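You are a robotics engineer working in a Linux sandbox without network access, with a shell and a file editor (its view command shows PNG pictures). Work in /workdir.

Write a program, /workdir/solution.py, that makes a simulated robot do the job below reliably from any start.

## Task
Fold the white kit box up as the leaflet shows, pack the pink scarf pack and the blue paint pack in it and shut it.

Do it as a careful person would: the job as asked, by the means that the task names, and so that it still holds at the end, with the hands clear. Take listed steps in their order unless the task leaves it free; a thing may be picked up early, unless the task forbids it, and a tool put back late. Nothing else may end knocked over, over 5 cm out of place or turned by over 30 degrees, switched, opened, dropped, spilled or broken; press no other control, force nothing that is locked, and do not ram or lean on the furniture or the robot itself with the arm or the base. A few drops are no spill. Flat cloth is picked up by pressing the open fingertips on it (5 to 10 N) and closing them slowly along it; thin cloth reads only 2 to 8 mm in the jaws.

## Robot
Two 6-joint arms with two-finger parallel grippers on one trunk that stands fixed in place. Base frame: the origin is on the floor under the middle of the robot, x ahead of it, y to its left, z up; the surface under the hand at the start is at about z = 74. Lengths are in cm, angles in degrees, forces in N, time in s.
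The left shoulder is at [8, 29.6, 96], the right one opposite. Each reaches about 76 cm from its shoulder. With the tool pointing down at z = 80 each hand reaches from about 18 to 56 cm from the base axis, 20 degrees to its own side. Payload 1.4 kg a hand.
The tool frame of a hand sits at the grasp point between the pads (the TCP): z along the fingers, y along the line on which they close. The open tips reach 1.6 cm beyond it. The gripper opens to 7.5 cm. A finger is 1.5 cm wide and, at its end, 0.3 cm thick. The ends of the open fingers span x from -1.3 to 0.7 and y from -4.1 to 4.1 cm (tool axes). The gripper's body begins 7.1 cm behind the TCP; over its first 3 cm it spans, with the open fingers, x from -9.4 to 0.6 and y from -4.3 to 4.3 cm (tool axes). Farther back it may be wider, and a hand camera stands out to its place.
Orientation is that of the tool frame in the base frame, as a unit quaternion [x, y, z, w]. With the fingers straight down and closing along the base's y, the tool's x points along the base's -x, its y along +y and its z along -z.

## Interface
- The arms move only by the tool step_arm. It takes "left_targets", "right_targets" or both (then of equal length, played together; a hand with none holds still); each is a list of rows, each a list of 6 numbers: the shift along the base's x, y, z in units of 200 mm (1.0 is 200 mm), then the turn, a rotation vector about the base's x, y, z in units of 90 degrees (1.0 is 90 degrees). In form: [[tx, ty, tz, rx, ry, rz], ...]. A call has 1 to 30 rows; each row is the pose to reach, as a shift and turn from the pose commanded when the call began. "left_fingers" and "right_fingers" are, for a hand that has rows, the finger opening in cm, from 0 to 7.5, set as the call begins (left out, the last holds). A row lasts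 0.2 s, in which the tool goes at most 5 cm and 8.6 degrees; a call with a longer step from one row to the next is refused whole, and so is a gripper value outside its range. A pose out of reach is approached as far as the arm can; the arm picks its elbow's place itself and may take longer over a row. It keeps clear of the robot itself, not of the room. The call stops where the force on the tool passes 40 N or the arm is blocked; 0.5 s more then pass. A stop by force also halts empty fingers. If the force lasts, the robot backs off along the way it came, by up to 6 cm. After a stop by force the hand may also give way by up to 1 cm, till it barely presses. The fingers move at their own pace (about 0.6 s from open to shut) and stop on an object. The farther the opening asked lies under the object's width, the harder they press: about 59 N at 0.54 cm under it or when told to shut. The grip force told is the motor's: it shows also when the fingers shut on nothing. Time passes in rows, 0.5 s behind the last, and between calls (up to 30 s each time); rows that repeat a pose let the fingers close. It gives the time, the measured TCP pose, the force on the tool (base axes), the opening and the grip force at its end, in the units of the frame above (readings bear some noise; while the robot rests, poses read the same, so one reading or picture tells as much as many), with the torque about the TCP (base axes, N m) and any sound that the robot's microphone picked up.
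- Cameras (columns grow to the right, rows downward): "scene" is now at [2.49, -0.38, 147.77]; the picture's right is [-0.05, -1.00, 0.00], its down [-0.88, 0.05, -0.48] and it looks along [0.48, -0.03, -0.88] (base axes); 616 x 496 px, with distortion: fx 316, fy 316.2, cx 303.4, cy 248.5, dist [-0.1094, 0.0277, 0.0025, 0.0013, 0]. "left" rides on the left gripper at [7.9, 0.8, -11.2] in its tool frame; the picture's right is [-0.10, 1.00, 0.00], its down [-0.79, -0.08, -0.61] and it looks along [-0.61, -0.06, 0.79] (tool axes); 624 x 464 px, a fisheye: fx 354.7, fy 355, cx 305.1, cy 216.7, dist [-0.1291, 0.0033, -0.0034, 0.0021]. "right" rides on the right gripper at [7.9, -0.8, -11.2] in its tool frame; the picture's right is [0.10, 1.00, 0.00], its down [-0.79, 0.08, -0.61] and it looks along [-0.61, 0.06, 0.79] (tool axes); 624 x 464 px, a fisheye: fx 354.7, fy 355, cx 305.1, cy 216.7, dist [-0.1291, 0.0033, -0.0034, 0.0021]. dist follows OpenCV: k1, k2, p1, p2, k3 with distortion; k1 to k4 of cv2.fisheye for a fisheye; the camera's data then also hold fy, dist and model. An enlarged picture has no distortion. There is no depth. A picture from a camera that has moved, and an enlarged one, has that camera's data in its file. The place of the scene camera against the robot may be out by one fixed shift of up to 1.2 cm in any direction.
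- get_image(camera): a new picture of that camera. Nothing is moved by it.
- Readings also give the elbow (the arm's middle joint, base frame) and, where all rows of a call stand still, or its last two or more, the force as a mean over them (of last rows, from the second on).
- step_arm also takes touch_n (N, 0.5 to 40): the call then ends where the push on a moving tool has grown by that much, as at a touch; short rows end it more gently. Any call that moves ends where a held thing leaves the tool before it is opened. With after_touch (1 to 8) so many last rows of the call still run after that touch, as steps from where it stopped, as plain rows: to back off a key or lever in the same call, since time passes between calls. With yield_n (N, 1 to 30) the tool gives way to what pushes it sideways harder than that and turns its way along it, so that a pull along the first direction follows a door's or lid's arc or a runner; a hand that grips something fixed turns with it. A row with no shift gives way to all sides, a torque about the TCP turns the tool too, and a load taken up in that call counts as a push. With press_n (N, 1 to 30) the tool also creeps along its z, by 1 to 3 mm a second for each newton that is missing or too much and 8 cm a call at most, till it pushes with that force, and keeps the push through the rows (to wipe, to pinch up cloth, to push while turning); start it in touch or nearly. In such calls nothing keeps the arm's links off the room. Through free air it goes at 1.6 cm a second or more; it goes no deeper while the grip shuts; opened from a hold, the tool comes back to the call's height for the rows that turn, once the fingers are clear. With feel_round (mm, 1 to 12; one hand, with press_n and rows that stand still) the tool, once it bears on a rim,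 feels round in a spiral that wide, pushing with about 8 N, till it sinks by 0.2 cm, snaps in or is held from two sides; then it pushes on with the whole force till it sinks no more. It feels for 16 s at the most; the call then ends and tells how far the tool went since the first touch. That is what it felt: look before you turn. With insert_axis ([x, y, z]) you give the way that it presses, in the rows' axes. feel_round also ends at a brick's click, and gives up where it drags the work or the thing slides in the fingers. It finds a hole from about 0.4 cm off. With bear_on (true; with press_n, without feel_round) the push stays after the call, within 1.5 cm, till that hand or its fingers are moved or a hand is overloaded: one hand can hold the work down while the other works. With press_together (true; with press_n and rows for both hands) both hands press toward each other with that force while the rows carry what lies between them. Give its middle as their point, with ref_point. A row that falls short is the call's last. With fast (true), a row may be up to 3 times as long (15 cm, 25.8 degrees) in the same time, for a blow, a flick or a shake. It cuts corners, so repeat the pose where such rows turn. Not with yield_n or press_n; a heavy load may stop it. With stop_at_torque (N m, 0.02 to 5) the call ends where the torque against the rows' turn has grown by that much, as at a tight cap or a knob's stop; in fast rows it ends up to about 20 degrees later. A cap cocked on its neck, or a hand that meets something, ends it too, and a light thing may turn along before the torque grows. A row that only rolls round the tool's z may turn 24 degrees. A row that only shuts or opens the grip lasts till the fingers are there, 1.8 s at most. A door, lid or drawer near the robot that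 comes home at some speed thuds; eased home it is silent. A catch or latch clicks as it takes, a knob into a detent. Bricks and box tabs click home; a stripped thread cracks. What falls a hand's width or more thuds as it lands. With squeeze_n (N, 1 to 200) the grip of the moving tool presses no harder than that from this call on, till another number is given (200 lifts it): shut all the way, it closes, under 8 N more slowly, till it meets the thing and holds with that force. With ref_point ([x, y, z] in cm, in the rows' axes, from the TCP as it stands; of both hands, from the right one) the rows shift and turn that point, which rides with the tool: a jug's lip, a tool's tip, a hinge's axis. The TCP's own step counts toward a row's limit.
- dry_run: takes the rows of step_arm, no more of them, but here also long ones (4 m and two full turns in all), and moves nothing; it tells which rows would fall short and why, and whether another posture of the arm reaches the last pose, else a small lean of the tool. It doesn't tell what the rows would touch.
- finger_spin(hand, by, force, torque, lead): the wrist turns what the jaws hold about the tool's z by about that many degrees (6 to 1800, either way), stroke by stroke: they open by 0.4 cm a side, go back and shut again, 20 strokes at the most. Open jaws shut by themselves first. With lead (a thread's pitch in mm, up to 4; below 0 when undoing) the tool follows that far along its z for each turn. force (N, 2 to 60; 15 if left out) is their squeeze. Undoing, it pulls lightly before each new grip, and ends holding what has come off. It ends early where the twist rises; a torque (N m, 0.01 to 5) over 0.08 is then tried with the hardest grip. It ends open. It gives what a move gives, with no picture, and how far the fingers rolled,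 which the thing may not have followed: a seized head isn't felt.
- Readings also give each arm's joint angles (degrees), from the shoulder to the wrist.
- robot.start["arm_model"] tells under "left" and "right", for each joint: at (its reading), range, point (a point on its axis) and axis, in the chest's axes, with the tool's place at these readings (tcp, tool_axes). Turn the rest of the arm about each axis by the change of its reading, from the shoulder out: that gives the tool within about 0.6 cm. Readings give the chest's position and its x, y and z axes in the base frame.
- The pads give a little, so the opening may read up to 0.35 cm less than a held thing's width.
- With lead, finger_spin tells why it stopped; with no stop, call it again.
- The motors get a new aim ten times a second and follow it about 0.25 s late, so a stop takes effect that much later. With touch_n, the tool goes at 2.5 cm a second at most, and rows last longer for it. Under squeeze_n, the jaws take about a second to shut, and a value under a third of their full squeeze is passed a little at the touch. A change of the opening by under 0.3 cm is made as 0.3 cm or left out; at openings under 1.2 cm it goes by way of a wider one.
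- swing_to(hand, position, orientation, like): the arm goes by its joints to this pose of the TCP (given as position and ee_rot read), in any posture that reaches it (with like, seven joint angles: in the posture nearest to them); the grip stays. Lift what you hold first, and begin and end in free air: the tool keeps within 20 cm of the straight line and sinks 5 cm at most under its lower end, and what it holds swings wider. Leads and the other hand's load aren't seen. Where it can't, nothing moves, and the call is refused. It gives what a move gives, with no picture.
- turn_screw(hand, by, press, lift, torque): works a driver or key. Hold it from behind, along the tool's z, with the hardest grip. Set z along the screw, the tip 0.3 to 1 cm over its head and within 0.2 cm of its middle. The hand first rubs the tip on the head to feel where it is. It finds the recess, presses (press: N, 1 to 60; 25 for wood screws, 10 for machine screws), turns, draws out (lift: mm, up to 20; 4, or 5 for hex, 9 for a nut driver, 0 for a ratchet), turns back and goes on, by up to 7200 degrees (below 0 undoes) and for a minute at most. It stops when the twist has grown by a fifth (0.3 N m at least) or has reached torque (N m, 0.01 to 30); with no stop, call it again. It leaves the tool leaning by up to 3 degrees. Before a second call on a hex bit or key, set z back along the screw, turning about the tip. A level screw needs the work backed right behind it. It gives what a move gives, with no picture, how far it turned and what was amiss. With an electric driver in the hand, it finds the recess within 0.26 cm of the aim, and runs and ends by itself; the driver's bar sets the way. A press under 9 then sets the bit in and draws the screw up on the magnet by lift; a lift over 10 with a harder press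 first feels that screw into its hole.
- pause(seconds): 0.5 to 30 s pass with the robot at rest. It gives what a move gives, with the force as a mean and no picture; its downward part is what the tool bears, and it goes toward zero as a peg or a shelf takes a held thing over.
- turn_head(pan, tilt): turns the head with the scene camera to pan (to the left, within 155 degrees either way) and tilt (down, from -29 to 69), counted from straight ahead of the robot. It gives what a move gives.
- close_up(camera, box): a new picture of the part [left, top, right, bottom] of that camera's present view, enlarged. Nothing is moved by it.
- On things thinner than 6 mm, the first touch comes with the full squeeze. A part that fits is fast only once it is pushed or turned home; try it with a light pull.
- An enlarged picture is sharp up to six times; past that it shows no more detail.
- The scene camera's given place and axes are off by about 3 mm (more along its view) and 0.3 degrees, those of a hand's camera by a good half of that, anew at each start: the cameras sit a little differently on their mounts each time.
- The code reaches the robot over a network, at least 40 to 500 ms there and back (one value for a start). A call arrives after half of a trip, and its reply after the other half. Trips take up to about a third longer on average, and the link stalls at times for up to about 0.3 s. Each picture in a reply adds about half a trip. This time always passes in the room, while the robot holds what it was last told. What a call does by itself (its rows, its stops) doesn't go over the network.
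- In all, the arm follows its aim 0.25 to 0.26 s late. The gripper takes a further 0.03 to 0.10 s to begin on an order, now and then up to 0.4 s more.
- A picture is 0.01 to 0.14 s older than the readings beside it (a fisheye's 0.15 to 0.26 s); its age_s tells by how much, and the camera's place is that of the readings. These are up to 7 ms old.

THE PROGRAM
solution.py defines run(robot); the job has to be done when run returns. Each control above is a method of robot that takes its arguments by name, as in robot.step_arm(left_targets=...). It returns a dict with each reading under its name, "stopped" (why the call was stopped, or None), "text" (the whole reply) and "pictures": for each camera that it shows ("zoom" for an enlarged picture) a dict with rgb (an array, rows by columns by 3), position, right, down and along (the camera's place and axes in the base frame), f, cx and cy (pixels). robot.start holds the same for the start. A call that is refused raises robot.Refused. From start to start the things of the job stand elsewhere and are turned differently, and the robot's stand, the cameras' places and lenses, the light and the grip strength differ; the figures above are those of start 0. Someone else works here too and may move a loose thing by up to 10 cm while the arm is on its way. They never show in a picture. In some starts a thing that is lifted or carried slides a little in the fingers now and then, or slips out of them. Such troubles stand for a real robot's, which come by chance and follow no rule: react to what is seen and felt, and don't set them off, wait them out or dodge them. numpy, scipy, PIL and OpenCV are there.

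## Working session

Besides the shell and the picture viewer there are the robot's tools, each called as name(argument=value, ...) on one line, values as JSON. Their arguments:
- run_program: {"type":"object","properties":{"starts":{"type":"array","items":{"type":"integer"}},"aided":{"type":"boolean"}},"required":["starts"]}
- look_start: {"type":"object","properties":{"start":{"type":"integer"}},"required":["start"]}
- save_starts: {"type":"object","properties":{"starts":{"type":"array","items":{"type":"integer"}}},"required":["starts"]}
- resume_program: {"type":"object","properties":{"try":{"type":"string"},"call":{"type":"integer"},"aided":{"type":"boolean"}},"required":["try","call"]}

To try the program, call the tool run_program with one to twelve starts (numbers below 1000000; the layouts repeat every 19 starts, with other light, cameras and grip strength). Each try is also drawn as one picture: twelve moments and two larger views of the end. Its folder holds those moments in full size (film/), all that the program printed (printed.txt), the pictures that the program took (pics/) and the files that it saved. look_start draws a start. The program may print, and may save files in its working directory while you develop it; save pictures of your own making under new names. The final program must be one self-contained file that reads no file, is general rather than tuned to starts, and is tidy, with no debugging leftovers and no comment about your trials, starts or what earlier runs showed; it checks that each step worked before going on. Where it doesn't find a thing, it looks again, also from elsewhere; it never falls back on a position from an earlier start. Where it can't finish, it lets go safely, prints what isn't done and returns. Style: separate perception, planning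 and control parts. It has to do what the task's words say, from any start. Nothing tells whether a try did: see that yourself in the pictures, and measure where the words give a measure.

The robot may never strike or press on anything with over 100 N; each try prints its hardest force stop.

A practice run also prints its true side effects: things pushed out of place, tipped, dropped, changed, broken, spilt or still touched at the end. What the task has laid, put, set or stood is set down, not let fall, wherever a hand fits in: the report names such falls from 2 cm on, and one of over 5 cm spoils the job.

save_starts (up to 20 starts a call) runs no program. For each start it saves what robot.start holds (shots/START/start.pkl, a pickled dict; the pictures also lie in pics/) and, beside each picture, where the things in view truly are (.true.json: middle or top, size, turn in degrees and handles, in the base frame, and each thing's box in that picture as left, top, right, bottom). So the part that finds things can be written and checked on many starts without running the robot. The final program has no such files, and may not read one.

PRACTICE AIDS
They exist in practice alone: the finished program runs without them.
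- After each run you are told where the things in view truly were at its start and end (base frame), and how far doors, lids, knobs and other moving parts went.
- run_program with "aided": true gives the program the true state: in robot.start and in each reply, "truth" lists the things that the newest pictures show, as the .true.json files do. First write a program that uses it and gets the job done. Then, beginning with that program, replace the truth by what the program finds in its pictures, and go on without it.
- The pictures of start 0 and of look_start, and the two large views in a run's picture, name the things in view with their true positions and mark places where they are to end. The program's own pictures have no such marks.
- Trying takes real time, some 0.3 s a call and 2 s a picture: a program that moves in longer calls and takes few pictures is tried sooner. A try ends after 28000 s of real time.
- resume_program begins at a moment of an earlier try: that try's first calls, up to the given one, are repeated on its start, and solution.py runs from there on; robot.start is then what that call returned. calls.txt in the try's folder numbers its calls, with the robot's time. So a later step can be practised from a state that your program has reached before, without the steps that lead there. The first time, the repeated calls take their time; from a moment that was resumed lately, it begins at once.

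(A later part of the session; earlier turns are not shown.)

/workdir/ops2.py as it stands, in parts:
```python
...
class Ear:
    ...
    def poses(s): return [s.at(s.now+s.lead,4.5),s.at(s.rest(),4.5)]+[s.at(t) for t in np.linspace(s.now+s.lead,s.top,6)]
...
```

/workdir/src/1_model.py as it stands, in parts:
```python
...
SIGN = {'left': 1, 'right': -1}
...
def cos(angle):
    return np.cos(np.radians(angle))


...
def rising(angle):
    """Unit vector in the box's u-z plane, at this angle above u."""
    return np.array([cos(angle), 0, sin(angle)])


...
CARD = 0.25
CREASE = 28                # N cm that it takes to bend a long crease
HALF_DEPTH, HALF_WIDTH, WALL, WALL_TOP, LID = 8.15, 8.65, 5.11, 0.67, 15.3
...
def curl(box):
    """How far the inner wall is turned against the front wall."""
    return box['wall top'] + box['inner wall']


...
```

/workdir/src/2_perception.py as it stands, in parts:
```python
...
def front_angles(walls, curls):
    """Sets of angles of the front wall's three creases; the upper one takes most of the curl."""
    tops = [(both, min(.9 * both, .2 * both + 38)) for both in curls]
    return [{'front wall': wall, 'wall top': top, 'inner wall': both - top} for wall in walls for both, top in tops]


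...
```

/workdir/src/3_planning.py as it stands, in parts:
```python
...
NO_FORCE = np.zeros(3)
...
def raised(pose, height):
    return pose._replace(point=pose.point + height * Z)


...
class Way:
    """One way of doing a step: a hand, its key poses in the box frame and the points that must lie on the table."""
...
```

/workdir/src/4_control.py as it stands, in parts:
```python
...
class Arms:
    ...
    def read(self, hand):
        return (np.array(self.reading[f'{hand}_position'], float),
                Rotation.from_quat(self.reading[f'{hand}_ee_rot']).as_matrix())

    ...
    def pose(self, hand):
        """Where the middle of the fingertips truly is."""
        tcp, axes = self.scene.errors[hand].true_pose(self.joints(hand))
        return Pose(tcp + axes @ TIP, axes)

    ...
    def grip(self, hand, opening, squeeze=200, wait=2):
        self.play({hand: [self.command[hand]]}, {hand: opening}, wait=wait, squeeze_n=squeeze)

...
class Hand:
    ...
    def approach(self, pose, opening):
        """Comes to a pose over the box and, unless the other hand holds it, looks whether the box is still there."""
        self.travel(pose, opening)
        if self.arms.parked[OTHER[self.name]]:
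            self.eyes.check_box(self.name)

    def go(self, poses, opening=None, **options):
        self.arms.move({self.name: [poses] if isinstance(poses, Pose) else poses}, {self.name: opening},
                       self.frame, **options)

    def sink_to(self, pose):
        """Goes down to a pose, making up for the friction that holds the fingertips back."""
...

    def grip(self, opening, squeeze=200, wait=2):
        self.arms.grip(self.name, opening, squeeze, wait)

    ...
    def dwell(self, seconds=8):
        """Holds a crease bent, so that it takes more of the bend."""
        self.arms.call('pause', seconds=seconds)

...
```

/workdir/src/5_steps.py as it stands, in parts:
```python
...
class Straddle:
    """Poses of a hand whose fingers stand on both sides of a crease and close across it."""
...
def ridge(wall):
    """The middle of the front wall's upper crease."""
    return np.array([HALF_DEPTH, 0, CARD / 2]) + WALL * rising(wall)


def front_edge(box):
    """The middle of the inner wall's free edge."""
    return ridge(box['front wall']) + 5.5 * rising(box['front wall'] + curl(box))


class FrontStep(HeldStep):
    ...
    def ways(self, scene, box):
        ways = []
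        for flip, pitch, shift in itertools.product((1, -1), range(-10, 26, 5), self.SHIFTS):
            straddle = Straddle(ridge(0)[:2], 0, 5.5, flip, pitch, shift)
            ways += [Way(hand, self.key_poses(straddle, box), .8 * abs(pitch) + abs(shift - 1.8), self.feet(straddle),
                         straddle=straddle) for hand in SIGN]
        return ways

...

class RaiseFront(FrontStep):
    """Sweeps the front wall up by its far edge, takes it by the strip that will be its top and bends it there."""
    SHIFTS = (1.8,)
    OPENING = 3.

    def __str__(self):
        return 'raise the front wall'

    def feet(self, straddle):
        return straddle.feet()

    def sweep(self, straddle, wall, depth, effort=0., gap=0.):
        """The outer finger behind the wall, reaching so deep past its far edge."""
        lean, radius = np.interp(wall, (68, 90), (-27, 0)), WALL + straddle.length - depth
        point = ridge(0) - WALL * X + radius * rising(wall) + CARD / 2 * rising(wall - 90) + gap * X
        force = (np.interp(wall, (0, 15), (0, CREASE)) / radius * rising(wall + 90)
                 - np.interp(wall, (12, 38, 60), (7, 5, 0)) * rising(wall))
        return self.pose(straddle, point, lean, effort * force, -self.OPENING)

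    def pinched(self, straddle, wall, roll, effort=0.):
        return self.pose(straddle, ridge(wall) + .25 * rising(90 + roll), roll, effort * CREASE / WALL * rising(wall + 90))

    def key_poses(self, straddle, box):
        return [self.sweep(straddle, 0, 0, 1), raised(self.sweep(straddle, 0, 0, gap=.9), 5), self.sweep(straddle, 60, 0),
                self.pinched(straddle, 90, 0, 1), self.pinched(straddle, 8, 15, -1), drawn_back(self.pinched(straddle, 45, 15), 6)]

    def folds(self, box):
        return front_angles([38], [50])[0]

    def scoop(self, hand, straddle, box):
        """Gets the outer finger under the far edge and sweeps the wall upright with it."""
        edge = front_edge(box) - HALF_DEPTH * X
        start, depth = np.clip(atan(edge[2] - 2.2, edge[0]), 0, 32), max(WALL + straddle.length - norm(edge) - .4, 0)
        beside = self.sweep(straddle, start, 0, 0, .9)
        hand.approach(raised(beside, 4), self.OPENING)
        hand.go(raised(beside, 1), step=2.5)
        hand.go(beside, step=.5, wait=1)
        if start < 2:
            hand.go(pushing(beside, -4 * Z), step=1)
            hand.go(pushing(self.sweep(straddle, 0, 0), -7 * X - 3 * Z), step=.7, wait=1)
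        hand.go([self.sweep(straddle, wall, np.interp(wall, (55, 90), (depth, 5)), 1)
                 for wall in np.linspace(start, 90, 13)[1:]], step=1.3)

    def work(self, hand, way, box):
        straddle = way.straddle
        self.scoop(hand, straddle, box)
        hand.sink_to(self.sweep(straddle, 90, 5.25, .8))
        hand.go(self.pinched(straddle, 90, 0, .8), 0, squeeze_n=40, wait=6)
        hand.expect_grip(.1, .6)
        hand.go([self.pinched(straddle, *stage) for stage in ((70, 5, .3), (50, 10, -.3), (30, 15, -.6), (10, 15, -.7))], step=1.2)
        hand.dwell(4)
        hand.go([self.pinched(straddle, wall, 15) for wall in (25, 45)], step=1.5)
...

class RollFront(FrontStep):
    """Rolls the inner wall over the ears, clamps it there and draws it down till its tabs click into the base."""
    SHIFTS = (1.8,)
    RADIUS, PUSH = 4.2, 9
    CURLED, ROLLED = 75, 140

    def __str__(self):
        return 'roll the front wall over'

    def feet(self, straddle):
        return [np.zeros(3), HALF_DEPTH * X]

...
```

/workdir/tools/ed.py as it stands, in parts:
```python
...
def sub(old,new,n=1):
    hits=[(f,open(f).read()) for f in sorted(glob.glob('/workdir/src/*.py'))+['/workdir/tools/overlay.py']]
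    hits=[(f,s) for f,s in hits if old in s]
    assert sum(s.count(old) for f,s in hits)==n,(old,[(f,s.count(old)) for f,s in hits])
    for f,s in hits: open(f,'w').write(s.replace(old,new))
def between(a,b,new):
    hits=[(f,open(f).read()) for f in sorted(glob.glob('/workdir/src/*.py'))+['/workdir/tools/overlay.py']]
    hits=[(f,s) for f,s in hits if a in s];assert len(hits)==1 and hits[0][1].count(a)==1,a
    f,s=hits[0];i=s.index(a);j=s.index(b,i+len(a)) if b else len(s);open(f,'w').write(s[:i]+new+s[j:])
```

```bash
cd /workdir; cat src/2_perception.py; cp -r src /tmp/src_091
```

```text
# =================================================================================== perception

def blueness(rgb):
    return (rgb[..., 2] - rgb[..., 0]) / (rgb.sum(-1) + 30)


def card_colour(rgb):
    """The colour cast of a picture, from the least blue of its brighter pixels."""
    pixels = cv2.GaussianBlur(rgb, (0, 0), 2)[::3, ::3].reshape(-1, 3)
    pixels = pixels[pixels.sum(1) > np.median(pixels.sum(1))]
    colour = np.median(pixels[blueness(pixels) <= np.percentile(blueness(pixels), 20)], 0)
    return colour / colour.mean()


class View:
    """A picture with its camera, and how much each pixel looks like the blue table."""

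    def __init__(self, picture, arms=None, white=None):
        self.picture, self.arms = picture, arms
        self.position = np.array(picture['position'], float)
        self.axes = np.array([picture['right'], picture['down'], picture['along']], float)
        rgb = cv2.GaussianBlur(np.float32(picture['rgb']), (0, 0), .7)
        self.white = card_colour(rgb) if white is None else white
        self.rgb = rgb / self.white
        self.brown = -blueness(cv2.GaussianBlur(self.rgb, (0, 0), .8))
        self.table = np.clip((-self.brown - .045) / .04, 0, 1)
        self.light = np.log(self.rgb[..., 0] + 15)

    def shift(self, motion, about):
        """Moves the camera by a shift and a turn about a point."""
        rotation = turn(motion[3:])
        self.position = rotation @ (self.position - about) + about + motion[:3]
        self.axes = self.axes @ rotation.T

    def project(self, points):
        return self.pixels((points - self.position) @ self.axes.T)

    def pixels(self, rays):
        picture = self.picture
        x, y = (rays[..., k] / np.maximum(rays[..., 2], 1e-3) for k in (0, 1))
        square = x * x + y * y + 1e-12
        if picture.get('model') == 'fisheye':
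            angle = np.arctan(np.sqrt(square))
            scale = angle * np.polyval([*picture['dist'][::-1], 1], angle ** 2) / np.sqrt(square)
            x, y = x * scale, y * scale
        elif picture.get('model') == 'radial':
            k1, k2, p1, p2, k3 = picture['dist']
            scale = np.polyval([k3, k2, k1, 1], square)
            x, y = (x * scale + 2 * p1 * x * y + p2 * (square + 2 * x * x),
                    y * scale + p1 * (square + 2 * y * y) + 2 * p2 * x * y)
        pixels = np.stack([x * picture['f'] + picture['cx'], y * picture.get('fy', picture['f']) + picture['cy']], -1)
        return np.where((square < 3)[..., None], pixels, -1e3)

    def sees(self, points, border=3):
        """Which points are in the picture and not behind the robot."""
        pixels = self.project(points)
        seen = ((pixels > border) & (pixels < np.array(self.table.shape[::-1]) - border)).all(-1)
        if self.arms is not None:
            rays = points - self.position
            ledge = self.position[0] + rays[..., 0] * (CHEST_Z + CHEST_HALF - self.position[2]) / rays[..., 2]
            seen &= (ledge > CHEST_FRONT + .5) | (points[..., 2] > CHEST_Z + CHEST_HALF)
            centres, radii = self.arms[:, :3] - self.position, self.arms[:, 3]
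            along = unit(rays) @ centres.T
            seen &= ~((dot(centres, centres) - along ** 2 < radii ** 2) & (along < norm(rays)[..., None])).any(-1)
        return seen


def sample(image, pixels):
    return ndimage.map_coordinates(image, [pixels[..., 1], pixels[..., 0]], order=1, cval=0)


def arm_shadow(hand, q):
    """Balls (x, y, z, radius) that cover what an arm can hide from the scene camera."""
    chain = forward(hand, q)
    upper = np.c_[np.linspace(chain.joints[0], chain.joints[2], 6), np.full(6, 6.5)]
    return np.r_[np.c_[cover(chain), COVER_RADII + .5], np.c_[balls(chain), BALL_RADII + 1], upper]


# ------------------------------------------------------------------------------ the box's edges

class Edges:
    """The rims of a box's panels as they should appear in a view, and what the picture shows there."""

    def __init__(self, view, box, panels=None):
        self.view = view
        axes, origins = box.frames()
        chosen = np.flatnonzero(np.isin(RIM_PANEL, panels)) if panels else np.arange(len(RIM))
        points = dot(axes[RIM_PANEL[chosen]], RIM[chosen, None]) + origins[RIM_PANEL[chosen]]
        seen = view.sees(points, 8) & ~self.hidden(points, axes, origins)
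        chosen, self.points = chosen[seen], points[seen]
        self.panel = RIM_PANEL[chosen]
        outward, normal = dot(axes[self.panel], RIM_OUTWARD[chosen, None]), axes[self.panel, :, 2]
        ray = unit(self.points - view.position)
        across = np.cross(np.cross(normal, outward), ray)
        self.weight = norm(across)
        self.across = unit(across) * np.where(dot(across, outward) < 0, -1, 1)[:, None]
        self.pixels = view.project(self.points)
        step = (view.project(self.points + .05 * self.across) - self.pixels) / .05
        self.scale, self.direction = norm(step), unit(step)
        self.half = CARD / 2 * abs(dot(normal, self.across)) * self.scale
        self.facing = dot(outward, ray) < 0
        self.cut = RIM_CUT[chosen]
        self.core = self.facing & self.cut & (self.half > .6)
        self.broad = dot(outward, self.across) > .15

    def hidden(self, points, axes, origins):
        hidden = np.zeros(len(points), bool)
        for planes, frame, origin in zip(PLANES, axes, origins):
            eye, ends = ((p - origin) @ frame - CARD / 2 * Z for p in (self.view.position, points))
            behind = np.flatnonzero(ends[:, 2] * np.sign(eye[2]) < -.15)
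            ends = ends[behind]
            hidden[behind] |= outside(planes, ends + (eye - ends) * (ends[:, 2] / (ends[:, 2] - eye[2]))[:, None]) < .15
        return hidden

    def probe(self, image, offsets, further):
        return sample(image, self.pixels[:, None] + (offsets + further[:, None])[..., None] * self.direction[:, None])

    def strength(self, offsets):
        """How clearly each rim shows at these offsets (pixels): as card against table, or by its brown core."""
        light, table, half = self.view.light, self.view.table, self.half
        face = np.where(self.facing, -half, half)
        step = self.probe(light, offsets, face - 1.3) - self.probe(light, offsets, face + 1.3)
        step = np.where(self.facing[:, None], (step + self.probe(light, offsets, half - 1.3)
                                               - self.probe(light, offsets, half + 1.3)), step)
        outline = step * self.probe(table, offsets, half + 3.5) * (1 - self.probe(table, offsets, face - 2.5))
        brown = self.view.brown
        beside = np.maximum(self.probe(brown, offsets, -half - 2.5), self.probe(brown, offsets, half + 2.5))
        core = self.probe(brown, offsets, 0 * half) - np.maximum(beside, -.01)
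        return np.where(self.core[:, None], np.maximum(core / .04, np.tanh(outline / .3) * .65), outline / .3)

    def expected(self):
        return self.core | (self.probe(self.view.table, np.zeros(1), self.half + 3.5)[:, 0] > .5)

    def agreement(self, slack=.08):
        """For each rim point, from -1 (the picture contradicts it) to 1 (it is seen)."""
        if not len(self.points):
            return np.zeros(0)
        found = np.clip(self.strength(np.outer(self.scale, np.linspace(-slack, slack, 5))).max(1), 0, 1)
        bare = self.probe(self.view.table, np.zeros(1), -self.half - 2.5 - slack * self.scale)[:, 0] * self.broad
        return self.weight * (found - np.maximum(.5 * self.expected(), bare) * (1 - found))

    def measure(self, reach):
        """Offsets (cm) of the rims that are found within reach, and which these are."""
        offsets = np.linspace(-reach, reach, 25)
        strength = self.strength(np.outer(self.scale, offsets)) if len(self.points) else np.zeros((0, 25))
        best = (strength * (1 - .3 * (offsets / reach) ** 2)).argmax(1)
        found = (strength.max(1) > .5) & (best > 0) & (best < 24)
        peak = np.maximum(strength - .7 * strength[np.arange(len(best)), best, None], 0)
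        peak *= abs(offsets - offsets[best, None]) < np.maximum(2 / self.scale[:, None], reach / 10)
        return (peak @ offsets / (peak.sum(1) + 1e-9))[found], found

    def motion_rows(self, about):
        """How each rim moves across itself for a shift (cm) and a turn (degrees) about a point."""
        return np.c_[self.across, np.radians(np.cross(self.points - about, self.across))]

    def crease_row(self, box, name):
        axes, origins = (part[NAMES.index(name)] for part in box.frames())
        hinge = axes @ np.r_[PANELS[name].hinge, CARD / 2] + origins
        row = self.motion_rows(hinge)[:, 3:] @ (axes @ heading(PANELS[name].away - 90))
        return row * np.isin(self.panel, carried_by(name))


def robust_step(rows, offsets, spread, reach, done):
    """Least-squares change that meets the offsets, held back by a prior on the change made so far."""
    change, prior = np.zeros(rows.shape[1]), np.diag(1 / np.square(spread))
    for width in reach * np.array([1, .5, .3, .3]):
        weights = 1 / (1 + ((offsets - rows @ change) / width) ** 2) ** 2 / .15 ** 2
        information = rows.T @ (rows * weights[:, None]) + prior
        change = np.linalg.solve(information, rows.T @ (weights * offsets) - prior @ done)
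    return change, information


def fit_box(view, box, creases=(), reaches=(.6, .3, .2), panels=None):
    """The box's place and the angles of these creases, drawn onto the edges in the view."""
    spread, done = np.r_[2, 2, 5, [4] * len(creases)], np.zeros(3 + len(creases))
    for reach in reaches:
        edges = Edges(view, box, panels)
        offsets, found = edges.measure(reach)
        rows = np.column_stack([edges.motion_rows(box.origin)[:, [0, 1, 5]]] + [edges.crease_row(box, n) for n in creases])
        change, _ = robust_step(rows[found], offsets, spread, reach, done)
        done += change
        box = box.at(box.x + change[0], box.y + change[1], box.yaw + change[2])
        box = box.folded({name: box[name] + step for name, step in zip(creases, change[3:])})
    return box


def fit_camera(view, box, about, spread, reaches):
    """Moves the view's camera till the box's edges match; returns that motion and how well it is known."""
    done, information = np.zeros(6), None
    for reach in reaches:
        edges = Edges(view, box)
        offsets, found = edges.measure(reach)
        change, information = robust_step(-edges.motion_rows(about + done[:3])[found], offsets, spread, reach, done)
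        view.shift(change, about + done[:3])
        done = np.r_[done[:3] + change[:3], turn_vector(turn(change[3:]) @ turn(done[3:]))]
    return done, information


def fit_scene_camera(view, box, done, reach):
    """Moves the scene camera and the blank together, till the blank has its true size and shape."""
    edges = Edges(view, box)
    offsets, found = edges.measure(reach)
    rows = np.c_[-edges.motion_rows(view.position), edges.motion_rows(box.origin)[:, [0, 1, 5]]]
    change, _ = robust_step(rows[found], offsets, [.01, .01, .8, .15, .15, .01, 9, 9, 9], reach, np.r_[done, 0, 0, 0])
    view.shift(change[:6], view.position)
    return change[:6], box.at(box.x + change[6], box.y + change[7], box.yaw + change[8])


def match(view, box, panels=None):
    """Share of the expected edges that the view shows, and how many were expected."""
    edges = Edges(view, box, panels)
    if not len(edges.points):
        return 0., 0
    agreement = edges.agreement(.15)
    telling = edges.expected() | (abs(agreement) > .3)
    return agreement[telling].sum() / (edges.weight[telling].sum() + 1e-9), int(telling.sum())


def certainty(view, box, panels=None):
    share, count = match(view, box, panels)
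    return share - 10 / max(count, 1)


def angles_of(name):
    return [{name: angle} for angle in range(-40 if name.endswith('ear') else 0, 125, 2)]


def front_angles(walls, curls):
    """Sets of angles of the front wall's three creases; the upper one takes most of the curl."""
    tops = [(both, min(.9 * both, .2 * both + 38)) for both in curls]
    return [{'front wall': wall, 'wall top': top, 'inner wall': both - top} for wall in walls for both, top in tops]


def front_states():
    """The ways in which the front wall can come to rest: sprung back, or rolled over and wedged."""
    return front_angles(range(0, 66, 4), range(0, 126, 5)) + front_angles((74, 82, 90), range(125, 181, 5))


def scan_creases(view, box, candidates, margin=0.):
    """The box with the best supported of these sets of angles, if that beats its own by the margin."""
    panels = sorted({k for name in candidates[0] for k in carried_by(name)})
    boxes = [box] + [box.folded(angles) for angles in candidates]
    scores = np.array([edges.agreement(.12) @ np.where(edges.cut, 1, .3)          # each crease is two panels' rim
                       for edges in (Edges(view, other, panels) for other in boxes)])
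    scores[0] += margin
    return boxes[scores.argmax()]


# ------------------------------------------------------------------------- things on the table

class TopView:
    """A scene view laid out on the table's plane."""
    STEP, CORNER = .5, np.array([0., -75.])

    def __init__(self, view):
        self.view = view
        self.points = np.dstack([np.moveaxis(np.mgrid[:200, :280], 0, -1) * self.STEP + self.CORNER,
                                 np.full((200, 280), TABLE)])
        self.seen, pixels = view.sees(self.points), view.project(self.points)
        self.table = sample(view.table, pixels) * self.seen
        self.light = sample(view.light, pixels)

    def cells(self, points):
        """Where points appear on the table's plane, as (column, row) in sixteenths of a cell."""
        eye = self.view.position
        ground = eye + (points - eye) * (TABLE - eye[2]) / (points[..., 2:] - eye[2])
        return np.int32((ground[..., :2] - self.CORNER)[..., ::-1] / self.STEP * 16)

    def mask(self, outlines):
        mask = np.zeros(self.seen.shape, np.uint8)
        for outline in outlines:
            cv2.fillConvexPoly(mask, cv2.convexHull(self.cells(outline)), 1, shift=4)
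        return mask > 0

    def borders(self, things):
        """Half planes of the table's borders, as far as they are seen beside these outlines."""
        labels, count = ndimage.label(ndimage.binary_opening(self.table > .6, iterations=2))
        areas = np.bincount(labels.ravel(), minlength=count + 1) * self.STEP ** 2
        points = self.points[(labels > 0) & (areas[labels] > 12)]
        if not len(points):
            return None
        hull = cv2.approxPolyDP(cv2.convexHull(np.float32(points[:, :2])), .8, True)[:, 0].astype(float)
        bare, normals, offsets = np.float32(self.seen & ~self.mask(things)) * (1 - self.table), [], []
        for a, b in zip(hull, np.roll(hull, -1, 0)):
            outward = np.cross(np.r_[unit(b - a), 0], Z)
            line = np.linspace(np.r_[a, TABLE], np.r_[b, TABLE], int(norm(b - a)) + 1)
            inner, outer = (self.cells(line + side * outward) / 16 for side in (-1.2, 1.5))
            if (sample(self.table, inner) * sample(bare, outer)).sum() > 10:
                normals.append(outward[:2])
                offsets.append(outward[:2] @ a)
        return np.reshape(normals + [[1, 0]], (-1, 2)), np.array(offsets + [self.points[-1, -1, 0]])


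def search_box(top, table, box, yaws, count=6):
    """The likeliest places of a box folded like this one: where its outline runs along the table's blue, none inside."""
    def slopes(image):
        return np.gradient(cv2.GaussianBlur(np.float32(image), (0, 0), 1.2))

    clear = ndimage.binary_erosion(top.seen, iterations=3)
    against = np.maximum.reduce([top.table, .3 * (top.seen & (top.light < np.log(90))), .1 * (outside(table, top.points) > 1)])
    images = [-slope * clear for slope in slopes(top.table)] + [-.1 * against]
    middle, places = box.at(45, 0, 0), []
    anchor = tuple(int(k) for k in top.cells(middle.origin) // 16)
    for yaw in yaws:
        shape = top.mask(middle.at(middle.x, middle.y, yaw).outlines())
        score = sum(cv2.filter2D(np.float32(image), -1, np.float32(kernel), anchor=anchor, borderType=cv2.BORDER_CONSTANT)
                    for image, kernel in zip(images, [*slopes(shape), ndimage.binary_erosion(shape, iterations=2)]))
        best = np.unravel_index(score.argmax(), score.shape)
        places.append((score[best], *top.points[best][:2], yaw))
    chosen = []
    for _, x, y, yaw in sorted(places, reverse=True):
        if all(np.hypot(x - other.x, y - other.y) > 2 or abs(wrap(yaw - other.yaw)) > 8 for other in chosen):
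            chosen.append(box.at(x, y, yaw))
    return chosen[:count]


def find_leaflet(top, table, box):
    """The leaflet, by the lower and side edges of its board against the table; None if it isn't seen."""
    board = Leaflet(0, 0, 0)
    known = np.float32(top.seen & ~top.mask(box.outlines()))
    across, up = np.linspace(-20, 20, 21), np.linspace(.04, .6, 8)
    inner = np.r_[board.face(across, .04), board.face(-20.2, up), board.face(20.2, up)]
    outer = np.r_[board.face(across, 0) - X, board.face(-22, up), board.face(22, up)]

    def score(poses):
        turned = rot(Z, poses[:, 2])
        origins = np.c_[poses[:, :2], np.full(len(poses), TABLE)]
        values = []
        for points in (inner, outer):
            cells = top.cells(placed(origins, turned, points)) / 16
            values.append((sample(known, cells), sample(top.table, cells)))
        (seen, bare), (seen_beside, table) = values
        return (seen * seen_beside * table * (1 - bare) - bare).sum(1)

    poses = np.array(list(itertools.product(range(20, 76), range(-56, 57), range(-90, 91, 4))), float)
    feet = placed(np.c_[poses[:, :2], 0 * poses[:, 0]], rot(Z, poses[:, 2]), np.array([[0, 21, 0], [0, -21, 0], [15, 0, 0]]))
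    poses = poses[outside(table, feet).max(1) < 1]
    ahead = top.cells(np.c_[poses[:, :2] + 2 * heading(poses[:, 2])[:, :2], np.full(len(poses), TABLE)]) / 16
    poses = poses[sample(top.table, ahead) < .5]
    if not len(poses):
        return None
    best = poses[np.concatenate([score(part) for part in np.array_split(poses, 20)]).argmax()]
    poses = best + np.array(list(itertools.product(np.arange(-1.5, 1.6, .25), np.arange(-1.5, 1.6, .25), range(-4, 5))))
    scores = score(poses)
    return Leaflet(*poses[scores > scores.max() - .2].mean(0)) if scores.max() > 7 else None


def pack_colour(view, name):
    red, green, blue = np.moveaxis(view.rgb / (view.rgb.sum(2, keepdims=True) + 30), 2, 0)
    if name.startswith('pink'):
        return (red - green > .022) & (blue - green > .005)
    return blue - red > .23


def find_pack(view, name, floor=0.):
    """A pack, by the outline of its colour, and how well that outline fits it; None if it isn't seen."""
    size, mask = PACK_SIZES[name], pack_colour(view, name)
    rows, columns = np.nonzero(ndimage.binary_opening(mask, np.ones((2, 2))))
    if len(rows) < 20:
        return None, 0.
    grid = np.dstack([np.moveaxis(np.mgrid[5:95:.25, -60:60:.25], 0, -1), np.full((360, 480), TABLE + floor + size[2] / 2)])
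    coloured = (sample(np.float32(mask), view.project(grid)) > .5) & view.sees(grid, 0)
    labels, count = ndimage.label(ndimage.binary_closing(coloured, iterations=3))
    if not count:
        return None, 0.
    patch = grid[labels == np.bincount(labels.ravel())[1:].argmax() + 1]
    (x, y), (a, b), yaw = cv2.minAreaRect(np.float32(patch[:, :2]))
    region = cv2.convexHull(np.float32(view.project(patch)))
    near = np.array([cv2.pointPolygonTest(region, (float(c), float(r)), True) > -2 for c, r in zip(columns, rows)])
    if near.sum() < 20:
        return None, 0.
    seen = cv2.convexHull(np.float32(np.c_[columns, rows][near]))

    def misfit(pose):
        outline = cv2.convexHull(np.float32(view.project(Pack(name, *pose[:2], 10 * pose[2], floor).corners())))
        common = cv2.intersectConvexConvex(outline, seen)[0]
        return 1 - common / (cv2.contourArea(outline) + cv2.contourArea(seen) - common)

    start = np.array([x, y, (yaw + 90 * (b > a)) / 10])
    best = minimize(misfit, start, method='Nelder-Mead',
                    options={'initial_simplex': start + np.r_[np.zeros((1, 3)), .4 * np.eye(3)], 'xatol': .01})
    return Pack(name, *best.x[:2], 10 * best.x[2], floor), 1 - best.fun


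def shows_pack(view, pack, slack=1.2):
    """Whether the pack's colour lies where the pack should be, as far as dark fingers don't hide it, and nowhere else."""
    steps = np.arange(-16, 16, .25)
    points = pack.world(np.array(list(itertools.product(steps, steps, [pack.floor + pack.size[2]]))))
    points = points[view.sees(points)]
    pixels, rays = view.project(points), points - view.position
    beyond = np.minimum(*((abs(pack.local(points - rays / rays[:, 2:] * depth)[:, :2]) - pack.size[:2] / 2).max(1)
                          for depth in (0, pack.size[2])))
    coloured = sample(np.float32(ndimage.binary_opening(pack_colour(view, pack.name), iterations=2)), pixels) > .5
    wanted = (beyond < -slack) & (sample(view.rgb.sum(2), pixels) > 170)
    if coloured.sum() > 30:
        wanted &= outside(half_planes(points[coloured, :2]), points) > 0
    return wanted.sum() + (coloured & (beyond > slack)).sum() < 16


# ---------------------------------------------------------------------------------- calibration

Sighting = namedtuple('Sighting', 'q tcp axes whitening')


def sight_hand(view, box, q, tcp, axes, search):
    """The pose of a tool, read off its camera's picture of the box; None if too little of it is seen."""
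    edges = Edges(view, box)
    points, across = edges.points[edges.cut], edges.across[edges.cut]
    if len(points) < 60:
        return None
    steps = np.arange(-search, search + .1, .75)
    turns = np.array(list(itertools.product(steps, steps, steps[::3]))) @ view.axes
    rays = [(points[::2] + side * across[::2] - view.position) @ turn(turns) @ view.axes.T for side in (.5, -.5)]
    table, card = (sample(image, view.pixels(ray)) for image, ray in
                   zip((view.table, (1 - view.table) * (view.light > np.log(90))), rays))
    best = turns[(table * card).sum(1).argmax()]
    tcp, axes = turn(best) @ (tcp - view.position) + view.position, turn(best) @ axes
    view.shift(np.r_[0, 0, 0, best], view.position)
    motion, information = fit_camera(view, box, tcp, [2, 2, 2, 4, 4, 4], (1, .8, .5, .3, .2, .15))
    share, count = match(view, box)
    if share < .3 or count < 40:
        return None
    covariance = np.linalg.inv(information) + np.diag([.08] * 3 + [.25] * 3) ** 2
    return Sighting(q, tcp + motion[:3], turn(motion[3:]) @ axes, np.linalg.cholesky(np.linalg.inv(covariance)).T)


def fit_arm(hand, sightings):
    """The errors of an arm that best explain where its camera saw the tool to be, and what is left over."""
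    def residuals(values):
        error, parts = ArmError(hand, values * ArmError.SPREAD), [values]
        for sighting in sightings:
            tcp, axes = error.true_pose(sighting.q)
            parts.append(sighting.whitening @ np.r_[tcp + axes @ error.camera_shift - sighting.tcp,
                                                    turn_vector(axes @ error.camera_turn @ sighting.axes.T)])
        return np.concatenate(parts)

    result = least_squares(residuals, np.zeros(len(ArmError.SPREAD)), loss='soft_l1', f_scale=2.5, max_nfev=12)
    return ArmError(hand, result.x * ArmError.SPREAD), norm(result.fun[len(result.x):].reshape(-1, 6))
```

```bash
cd /workdir; python3 tools/lg.py 091_start0 t 387; python3 tools/lg.py 091_start0 t 425;  python3 tools/lg.py 091_start3 t 394; python3 tools/lg.py 091_start3 t 414
```

```text
[387] 461s > raise the front wall left e20 c8 flip=1 pitch=10 at=(13.3 1.8) | hold (-2 2) e17 c8
 [388] r (-2.1 2.0 8.3)w0.00 F (-1 0 1) box (0.3 -0.1 0.2) 0 
 [390] r (-1.9 2.0 0.3)w0.00 F (-1 -1 2) box (0.3 -0.1 0.1) 0 
 [391] r (-2.2 2.2 0.1)w0.00 F (-0 -1 11) box (0.3 -0.1 0.1) 0 
 [392] l (17.0 2.0 5.6)(19.7 2.0 4.2) F (0 2 1) box (0.3 -0.1 0.1) 0 
 [393] l (17.0 1.8 2.7)(19.8 1.7 1.3) F (0 3 2) box (0.3 -0.1 0.1) 0 
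 [394] l (17.0 1.8 1.6)(19.7 1.8 0.3) F (0 0 1) box (0.3 -0.1 0.1) 0 
 [395] l (17.1 1.9 1.3)(19.8 1.9 -0.0) F (0 -2 3) box (0.3 -0.1 0.1) 0 
 [396] l (14.1 2.7 1.8)(16.6 2.7 0.2) F (2 0 1) box (0.3 -0.1 0.1) 0 FW=2 IW=6 WT=19
 [397] l (2.6 1.3 6.5)(5.6 1.3 6.2) F (3 6 1) box (0.3 -0.1 0.1) 0 FW=10 IW=4 WT=15
 [398] l (2.8 1.3 6.3)(5.8 1.3 6.1) F (-1 -0 1) box (0.3 -0.1 0.1) 0 
 [399] l (2.8 1.3 5.7)(5.8 1.2 5.5) F (-0 -0 1) box (0.3 -0.1 0.1) 0 
 [400] l (5.8 1.5 5.7)w0.00 F (0 -2 -1) box (0.3 -0.1 0.1) 0 
 PRINT raise the front wall: the left fingers read 0.00 cm; looking again
 [401] l (5.8 1.5 5.7)w0.00 F (-1 -3 -1) box (0.3 -0.1 0.1) 0 
 [402] l (5.9 1.7 13.4)w0.00 F (0 2 -1) box (0.3 -0.1 0.1) 0 
 [403] l (34.9 19.6 22.2)w0.00 F (3 -3 2) box (0.3 -0.1 0.1) 0 
 [404] r (-1.9 2.0 0.3)w0.00 F (1 -1 1) box (0.3 -0.1 0.1) 0 
 [405] r (-2.1 2.2 8.1)w0.00 F (-0 -0 -1) box (0.3 -0.1 0.1) 0 
 [406] r (-34.9 -10.3 22.4)w0.00 F (1 -1 2) box (0.3 -0.1 0.1) 0 
[407] 483s =: at (32.5 -1.9 67.0) err (-0.2 -0.2 0.0) FW=10/10 WT=19/15 IW=3/4
[425] 504s > raise the front wall left e20 c20 flip=1 pitch=25 at=(13.3 1.8) | hold (-2 -2) e18 c5
 [426] r (-1.9 -1.9 8.4)w0.00 F (-5 2 1) box (0.3 -0.1 0.1) -0 
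 [428] r (-1.8 -1.9 0.3)w0.00 F (-0 -0 2) box (0.3 -0.1 0.1) -0 
 [429] r (-2.1 -1.9 0.0)w0.00 F (1 -1 11) box (0.3 -0.1 0.1) -0 
 [430] l (16.8 1.9 7.7)(19.5 1.9 6.3) F (2 -1 3) box (0.3 -0.1 0.1) -0 
 [431] l (16.9 1.8 4.6)(19.6 1.8 3.3) F (0 1 3) box (0.3 -0.1 0.1) -0 
 [432] l (16.9 1.8 3.6)(19.6 1.8 2.3) F (-1 -1 0) box (0.3 -0.1 0.1) -0 
 [434] l (3.6 0.7 7.2)(6.6 0.6 7.0) F (3 1 4) box (0.2 -0.2 0.1) -0 FW=90 IW=10 LFE=91 RFE=91 WT=31
 [435] l (3.8 0.2 6.7)(6.8 0.1 6.6) F (3 2 8) box (0.2 -0.2 0.1) -0 WT=34
 [436] l (3.9 -0.1 6.5)(6.9 -0.2 6.4) F (3 4 14) box (0.2 -0.2 0.1) -0 IW=5 RFE=94
 [437] l (4.0 -0.1 6.4)(6.9 -0.2 6.3) F (4 6 17) box (0.2 -0.2 0.1) -0 
 [438] l (4.5 -0.6 5.8)(7.4 -0.6 5.8) F (3 6 17) box (0.2 -0.2 0.1) -0 IW=3 LFE=93 WT=28
 [439] l (7.4 0.2 6.2)w0.22 F (3 -3 1) box (0.1 -0.1 0.1) -0 IW=-8 LFE=91 RFE=91 WT=7
 [440] l (12.7 0.4 2.3)w0.22 F (-0 -1 5) box (0.0 -0.0 0.1) 1 FW=14 IW=16 LFE=88 RFE=89 WT=74
 [442] l (11.2 0.4 4.7)w0.22 F (-0 -2 0) box (0.0 -0.0 0.1) 1 FW=44 IW=8 WT=51
 [443] l (9.4 1.5 3.8)(13.7 1.5 5.0) F (1 -1 0) box (0.0 -0.0 0.1) 1 FW=38 IW=5 WT=41
 [444] l (8.3 4.4 8.6)(12.6 4.4 9.8) F (-2 -4 -2) box (0.0 -0.0 0.1) 1 
 [445] l (33.1 18.6 22.3)(37.2 20.3 22.3) F (1 -3 2) box (0.0 -0.0 0.1) 1 
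 [446] r (-2.1 -1.9 8.1)w0.00 F (-1 1 -2) box (0.0 -0.0 0.1) 1 
 [447] r (-34.7 -10.1 22.1)w0.00 F (1 -4 1) box (0.0 -0.0 0.1) 1 
[448] 532s =: at (32.3 -2.0 67.6) err (-0.2 -0.1 -0.4) FW=38/38 WT=45/41
[394] 445s > raise the front wall left e16 c8 flip=1 pitch=10 at=(13.3 1.8) | hold (-2 -2) e19 c6
 [395] r (-1.9 -2.0 8.5)w0.00 F (-2 -1 2) box (-0.4 -0.4 0.2) -0 
 [397] r (-1.9 -2.0 0.3)w0.00 F (-0 1 3) box (-0.4 -0.4 0.1) -0 LS=86
 [398] r (-2.2 -2.0 0.1)w0.00 F (3 -1 9) box (-0.4 -0.4 0.1) -0 
 [399] l (16.9 1.6 5.3)(19.6 1.6 4.0) F (3 -12 -1) box (-0.4 -0.4 0.1) -0 
 [400] l (17.0 1.6 2.6)(19.6 1.6 1.3) F (-2 9 1) box (-0.4 -0.4 0.1) -0 
 [401] l (16.9 1.8 1.7)(19.6 1.8 0.3) F (2 -4 -0) box (-0.4 -0.4 0.1) -0 
 [402] l (17.0 1.8 1.3)(19.7 1.8 -0.0) F (-0 -2 4) box (-0.4 -0.4 0.1) -0 FW=-0 WT=16
 [403] l (14.0 2.1 1.6)(16.5 2.0 0.1) F (2 1 1) box (-0.5 -0.4 0.1) -0 IW=4 WT=22
 [405] l (2.5 1.7 6.0)(5.5 1.6 5.7) F (-1 0 -0) box (-0.5 -0.4 0.1) -0 FW=11 IW=2 WT=18
 [406] l (2.5 1.7 5.8)(5.5 1.7 5.5) F (0 0 0) box (-0.5 -0.4 0.1) -0 
 [407] l (5.2 1.8 5.5)w0.00 F (-1 -3 0) box (-0.5 -0.4 0.1) -0 
 PRINT raise the front wall: the left fingers read 0.00 cm; looking again
 [408] l (5.2 1.7 5.7)w0.00 F (-0 -2 0) box (-0.5 -0.4 0.1) -0 
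 [409] l (5.2 1.6 13.9)w0.00 F (2 12 -2) box (-0.5 -0.4 0.1) -0 
 [410] l (36.9 39.8 22.6)w0.00 F (3 -2 2) box (-0.5 -0.4 0.1) -0 
 [411] r (-2.0 -2.0 0.3)w0.00 F (-0 1 1) box (-0.5 -0.4 0.1) -0 
 [412] r (-2.1 -1.9 8.2)w0.00 F (1 -0 -1) box (-0.5 -0.4 0.1) -0 
 [413] r (-18.6 -12.4 22.2)w0.00 F (1 1 -1) box (-0.5 -0.4 0.1) -0 
[414] 465s =: at (31.8 -16.1 46.8) err (-0.1 0.6 0.8) FW=11/11 WT=17/18 IW=5/2
[414] 465s > raise the front wall left e18 c14 flip=1 pitch=10 at=(13.3 1.8) | hold (-2 -2) e18 c6
 [415] r (-1.9 -2.1 8.4)w0.00 F (-1 -1 2) box (-0.4 -0.5 0.1) -1 
 [417] r (-2.0 -2.0 0.3)w0.00 F (-0 -0 2) box (-0.4 -0.5 0.1) -1 
 [418] r (-2.3 -1.9 0.1)w0.00 F (1 3 9) box (-0.4 -0.5 0.1) -1 
 [419] l (17.1 1.5 7.6)(19.7 1.5 6.3) F (3 -9 -1) box (-0.4 -0.5 0.1) -1 
 [420] l (17.0 1.5 4.9)(19.7 1.5 3.6) F (1 1 2) box (-0.4 -0.5 0.1) -1 
 [421] l (17.0 1.7 3.7)(19.6 1.7 2.4) F (3 -9 -1) box (-0.4 -0.5 0.1) -1 
 [423] l (2.2 1.7 7.5)(5.2 1.6 7.3) F (2 5 3) box (-0.4 -0.5 0.1) -1 FW=90 IW=12 LFE=91 WT=45
 [424] l (2.5 1.6 7.5)(5.4 1.5 7.2) F (1 3 5) box (-0.4 -0.5 0.1) -1 
 [425] l (2.5 1.4 6.7)(5.4 1.4 6.5) F (-0 1 7) box (-0.4 -0.5 0.1) -1 LFE=93 RFE=91 WT=55
 [426] l (2.2 1.4 5.8)(5.2 1.3 5.5) F (0 1 5) box (-0.4 -0.5 0.1) -1 LS=88 WT=76
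 [427] l (5.0 1.4 6.5)w0.00 F (-0 2 1) box (-0.4 -0.5 0.1) -1 FW=79 LFE=89 LS=86 RFE=89
 PRINT raise the front wall: the left fingers read 0.00 cm; looking again
 [428] l (5.0 1.4 6.9)w0.00 F (-0 7 1) box (-0.4 -0.5 0.1) -1 IW=10 WT=71
 [429] l (5.2 1.7 11.4)w0.00 F (1 2 -2) box (-0.4 -0.5 0.1) -1 FW=48 IW=3 WT=39
 [430] l (37.3 39.5 22.4)w0.00 F (4 -3 2) box (-0.4 -0.5 0.1) -1 
 [431] r (-2.0 -2.0 0.3)w0.00 F (-2 0 1) box (-0.4 -0.5 0.1) -1 
 [432] r (-2.0 -1.8 8.1)w0.00 F (-0 -1 -2) box (-0.4 -0.5 0.1) -1 
 [433] r (-18.5 -12.3 22.3)w0.00 F (2 -0 -2) box (-0.4 -0.5 0.1) -1 
[434] 486s =: at (31.8 -16.1 46.7) err (-0.1 0.6 0.7) FW=49/48 WT=41/39
```

```bash
cd /workdir; cat tools/ed.py; cat tools/build.py; grep -n "sink_to" src/*; python3 tools/lg.py 091_start2;  python3 tools/lg.py 091_start3
```

```text
import glob
def sub(old,new,n=1):
    hits=[(f,open(f).read()) for f in sorted(glob.glob('/workdir/src/*.py'))+['/workdir/tools/overlay.py']]
    hits=[(f,s) for f,s in hits if old in s]
    assert sum(s.count(old) for f,s in hits)==n,(old,[(f,s.count(old)) for f,s in hits])
    for f,s in hits: open(f,'w').write(s.replace(old,new))
def between(a,b,new):
    hits=[(f,open(f).read()) for f in sorted(glob.glob('/workdir/src/*.py'))+['/workdir/tools/overlay.py']]
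    hits=[(f,s) for f,s in hits if a in s];assert len(hits)==1 and hits[0][1].count(a)==1,a
    f,s=hits[0];i=s.index(a);j=s.index(b,i+len(a)) if b else len(s);open(f,'w').write(s[:i]+new+s[j:])
#!/usr/bin/env python3
"""build.py final | dev [key=value ...] [resume=TRY:CALL] [extra=file]"""
import sys,glob,pickle,base64,py_compile
text=''.join(open(f).read() for f in sorted(glob.glob('/workdir/src/[0-9]_*.py')))
if sys.argv[1]=='dev':
    cfg={}
    for a in sys.argv[2:]:
        k,v=a.split('=',1);cfg[k]=int(v) if v.isdigit() else v
    if 'resume' in cfg:
        t,n=cfg.pop('resume').split(':');S=pickle.load(open(f'/workdir/runs/{t}/states.pkl','rb'))
        assert int(n) in S,list(S);cfg['state']=base64.b64encode(pickle.dumps(S[int(n)])).decode()
    extra=open(cfg.pop('extra')).read() if 'extra' in cfg else ''
    text+=f'\nCONFIG = {cfg!r}\n'+open('/workdir/tools/overlay.py').read()+extra
open('/workdir/solution.py','w').write(text);py_compile.compile('/workdir/solution.py',doraise=True)
src/4_control.py:347:    def sink_to(self, pose):
src/5_steps.py:393:        hand.sink_to(self.sweep(straddle, 90, 5.25, .8))
== 091_start2
=> @(30 -16 50)
71 lift R side R e18 c6 f1 p-5 =>
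86 lift R side R e18 c6 f1 p-5 => RS=27
101 R side up R e21 c6 f1 p-5 => RS=80
116 crease R side R e14 c0 f1 p0 => RS=87 RFE=-11 RBE=-1/-11 !! no way was found to lift the left side. Not done: lift the left side,
== 091_start3
=> @(37 -15 28)
69 lift R side R e17 c3 f1 p0 => RS=6
84 lift R side R e16 c3 f1 p0 => RS=9
99 lift R side R e16 c3 f1 p0 => RS=29
113 R side up R e17 c0 f1 p0 => @(37 -16 27) RS=80
127 crease R side R e15 c0 f1 p0 => RS=87 RFE=-11 RBE=-11
146 lift L side R e11 c3 f-1 p0 => LS=16
158 lift L side R e11 c3 f-1 p0 => LS=27/34
170 L side up R e15 c3 f-1 p0 => LS=73
184 crease L side R e15 c0 f-1 p0 => LS=85 LFE=-8 LBE=-8
204 L back ear in R e28 c4 f-1 p0 l0 | hold (16 6) e17 c2 => LBE=61
220 crease L back ear R e22 c9 f1 p-15 l20 | hold (16 6) e16 c2 => LBE=88
237 lift wall top R e10 c4 f1 p5 !STOP[244] the arm was blocked (hand on so !! stopped in row 4 (right hand): the arm was blocked (hand on something => WT=8/3
251 lift wall top R e10 c4 f-1 p5 !STOP[259] the arm was blocked (hand on so !! stopped in row 4 (right hand): the arm was blocked (hand on something => @(35 -16 28) WT=28/18
267 R front ear in L e22 c3 f1 p15 l0 | hold (-16 -6) e21 c9 => RFE=61
283 crease R front ear L e25 c3 f1 p15 l0 | hold (-16 -6) e21 c9 => RFE=89
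299 slide box R e30 c0 to=(44.0 -10.0 9.9) grip=(0.0 8.7 2.9) w=3.5 => @(44 -10 10)
309 R back ear in R e30 c4 f-1 p0 l0 | hold (12 6) e15 c12 => RBE=61
325 crease R back ear L e30 c3 f1 p15 l0 | hold (-16 -6) e21 c10 => RBE=86
342 L front ear in R e9 c9 f1 p15 l20 | hold (-16 6) e19 c2 => LFE=61
358 crease L front ear R e17 c10 f-1 p0 l20 | hold (-16 6) e19 c2 => IW=-6/2 LFE=89
374 slide box R e29 c0 to=(30.0 -16.0 58.6) grip=(0.0 -8.8 2.9) w=3.5 => @(30 -16 58)
384 slide box R e30 c0 to=(32.0 -16.0 45.6) grip=(0.0 -8.8 2.9) w=3.5 => @(32 -16 46)
394 raise front wall L e16 c8 f1 p10 | hold (-2 -2) e19 c6 !! the left fingers read 0.00 cm => FW=11 WT=18 IW=5/2
414 raise front wall L e18 c14 f1 p10 | hold (-2 -2) e18 c6 !! the left fingers read 0.00 cm => FW=48 WT=39
434 roll front wall over L e29 c12 f1 p15 | hold (-2 -2) e18 c6  heard: click, click => FW=90 WT=90/80 IW=90/99 LS=89
457 press front wall's tabs home R e20 c0 => WT=63/85 IW=62/94
470 pack pink scarf pack L e14 c-4 grasp=[0, 0, 0] !! the pink scarf pack has been moved => WT=63/85 IW=62/94
480 pack pink scarf pack L e21 c-1 grasp=[0, 15, 0] => WT=63/85 IW=62/94
497 draw blue paint pack nearer L e30 c-16 => WT=63/85 IW=62/94
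509 slide box R e30 c0 to=(40.0 -4.0 64.0) grip=(0.0 8.7 2.9) w=3.5 => @(40 -4 63) WT=63/85
523 pack blue paint pack L e12 c2 grasp=[180, 25, 0] => WT=63/85
540 lift flap R e16 c3 f-1 p-5 => WT=63/85 F=10
552 lift flap R e16 c3 f-1 p-5 => WT=63/85 F=32
564 flap up R e19 c3 f-1 p-5 => WT=63/85 F=65
578 lift L wing R e13 c2 f-1 p0 => WT=63/85
590 lift L wing R e12 c2 f-1 p0 => WT=63/85
602 lift L wing R e12 c2 f-1 p0 => WT=63/85 LW=28/12
614 L wing up R e11 c2 f-1 p0 !reach[row 1: the arm can't take that pos] => @(41 -4 64) WT=63/85 LW=-7/72
629 lift L wing R e8 c8 f-1 p-10 => WT=63/85 LW=72
641 lift R wing R e8 c10 f1 p-15 => WT=63/85
653 lift R wing R e9 c16 f1 p-15 => WT=63/85
665 crease L wing R e17 c0 f-1 p0 => WT=63/85 LW=89
685 slide box R e30 c0 to=(44.0 -2.0 63.6) grip=(0.0 8.6 2.9) w=3.5 => @(44 -2 63) WT=63/85 RS=90
695 lift R wing R e15 c0 f1 p0 => WT=63/85
707 lift R wing R e15 c0 f1 p0 => WT=63/85
719 lift R wing R e15 c0 f1 p0 => WT=63/85 RW=9
731 lift R wing R e15 c0 f1 p0 => WT=63/85 RW=26
743 R wing up R e19 c2 f1 p0 => WT=63/85 RW=71
757 crease R wing R e18 c0 f1 p0 => WT=63/85 RW=88
778 raise lid R e13 c5 f1 p10 v=0 | {f1, p0, v4} e16 c2 => WT=63/84 BW=14/18 L=5/-1
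796 shut lid R e27 c0 f1 p0 v=0 | {f1, p10, v0} e25 c7 => WT=63/84 IW=62/96 BW=98/88 L=79/95 F=76/85 RBE=86/90 LBE=86/90 !! The box is folded, packed and shut.
```

```bash
cd /workdir; cat > /tmp/e1.py <<'EOF'
exec(open('/workdir/tools/ed.py').read())
between('class RaiseFront(FrontStep):','class RollFront(FrontStep):','''class RaiseFront(FrontStep):
    """Sweeps the front wall up by its far edge, and goes on till the inner wall lies over the box."""
    OPENING, RADIUS, TOP = 3., 3.2, 172

    def __str__(self):
        return 'raise the front wall'

    def feet(self, straddle):
        return straddle.feet()

    def low(self, straddle, u, height, force=NO_FORCE):
        return self.pose(straddle, np.array([u, 0, height]), -27, force, -self.OPENING)

    def sweep(self, straddle, wall, slope, effort=1.):
        """The outer fingertip behind the inner wall, which points this far round from u."""
        point = ridge(wall) + self.RADIUS * rising(slope) + CARD / 2 * rising(slope - 90)
        force = CREASE / (self.RADIUS + WALL * max(cos(slope - wall) - .2, 0)) * rising(slope + 90)
        return self.pose(straddle, point, np.interp(slope, (70, 125), (-27, 0)), effort * force, -self.OPENING)

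    def key_poses(self, straddle, box):
        return [self.low(straddle, 16.6, 0), self.low(straddle, 19.7, 0), self.low(straddle, 19.7, 4), self.sweep(straddle, 55, 80),
                self.sweep(straddle, 90, self.TOP), raised(self.sweep(straddle, 45, 80, 0), 4)]

    def folds(self, box):
        return front_angles([48], [42])[0]

    def work(self, hand, way, box):
        straddle, (far, _, height) = way.straddle, front_edge(box)
        height = max(height - 2.2, 0)
        hand.approach(self.low(straddle, far + .9, height + 4), self.OPENING)
        hand.go(self.low(straddle, far + .9, height + 1), step=2.5)
        hand.go(self.low(straddle, far + .9, height), step=.5, wait=1)
        if height < .1:
            hand.go(self.low(straddle, far + .9, 0, -4 * Z), step=1)
        hand.go(self.low(straddle, far - 2.2, height, -3 * Z * (height < .1)), step=.7, wait=1)
        bend = max(curl(box), 15) + 12
        hand.go([self.sweep(straddle, wall, wall + bend) for wall in np.linspace(box['front wall'], 90, 10)[1:]]
                + [self.sweep(straddle, 90, slope) for slope in np.linspace(90 + bend, self.TOP, 5)[1:]], step=1.3)
        hand.dwell(4)
        hand.go([self.sweep(straddle, *angles, 0) for angles in ((90, 135), (70, 108), (45, 80))], step=2)
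        hand.go(way.poses[-1])


''')
sub('''    """Rolls the inner wall over the ears, clamps it there and draws it down till its tabs click into the base."""
    SHIFTS = (1.8,)
''','''    """Rolls the inner wall over the ears, clamps it there and draws it down till its tabs click into the base."""
''')
sub('''        for flip, pitch, shift in itertools.product((1, -1), range(-10, 26, 5), self.SHIFTS):
            straddle = Straddle(ridge(0)[:2], 0, 5.5, flip, pitch, shift)
            ways += [Way(hand, self.key_poses(straddle, box), .8 * abs(pitch) + abs(shift - 1.8), self.feet(straddle),
                         straddle=straddle) for hand in SIGN]
''','''        for flip, pitch in itertools.product((1, -1), range(-10, 26, 5)):
            straddle = Straddle(ridge(0)[:2], 0, 5.5, flip, pitch, 1.8)
            ways += [Way(hand, self.key_poses(straddle, box), .8 * abs(pitch), self.feet(straddle), straddle=straddle)
                     for hand in SIGN]
''')
between('    def sink_to(self, pose):','    def grip(self, opening, squeeze=200, wait=2):\n        self.arms.grip','')
EOF
python3 /tmp/e1.py; python3 tools/build.py dev tail=10 steps=3 resume=091_start0:387
```

```text
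(no output)
```

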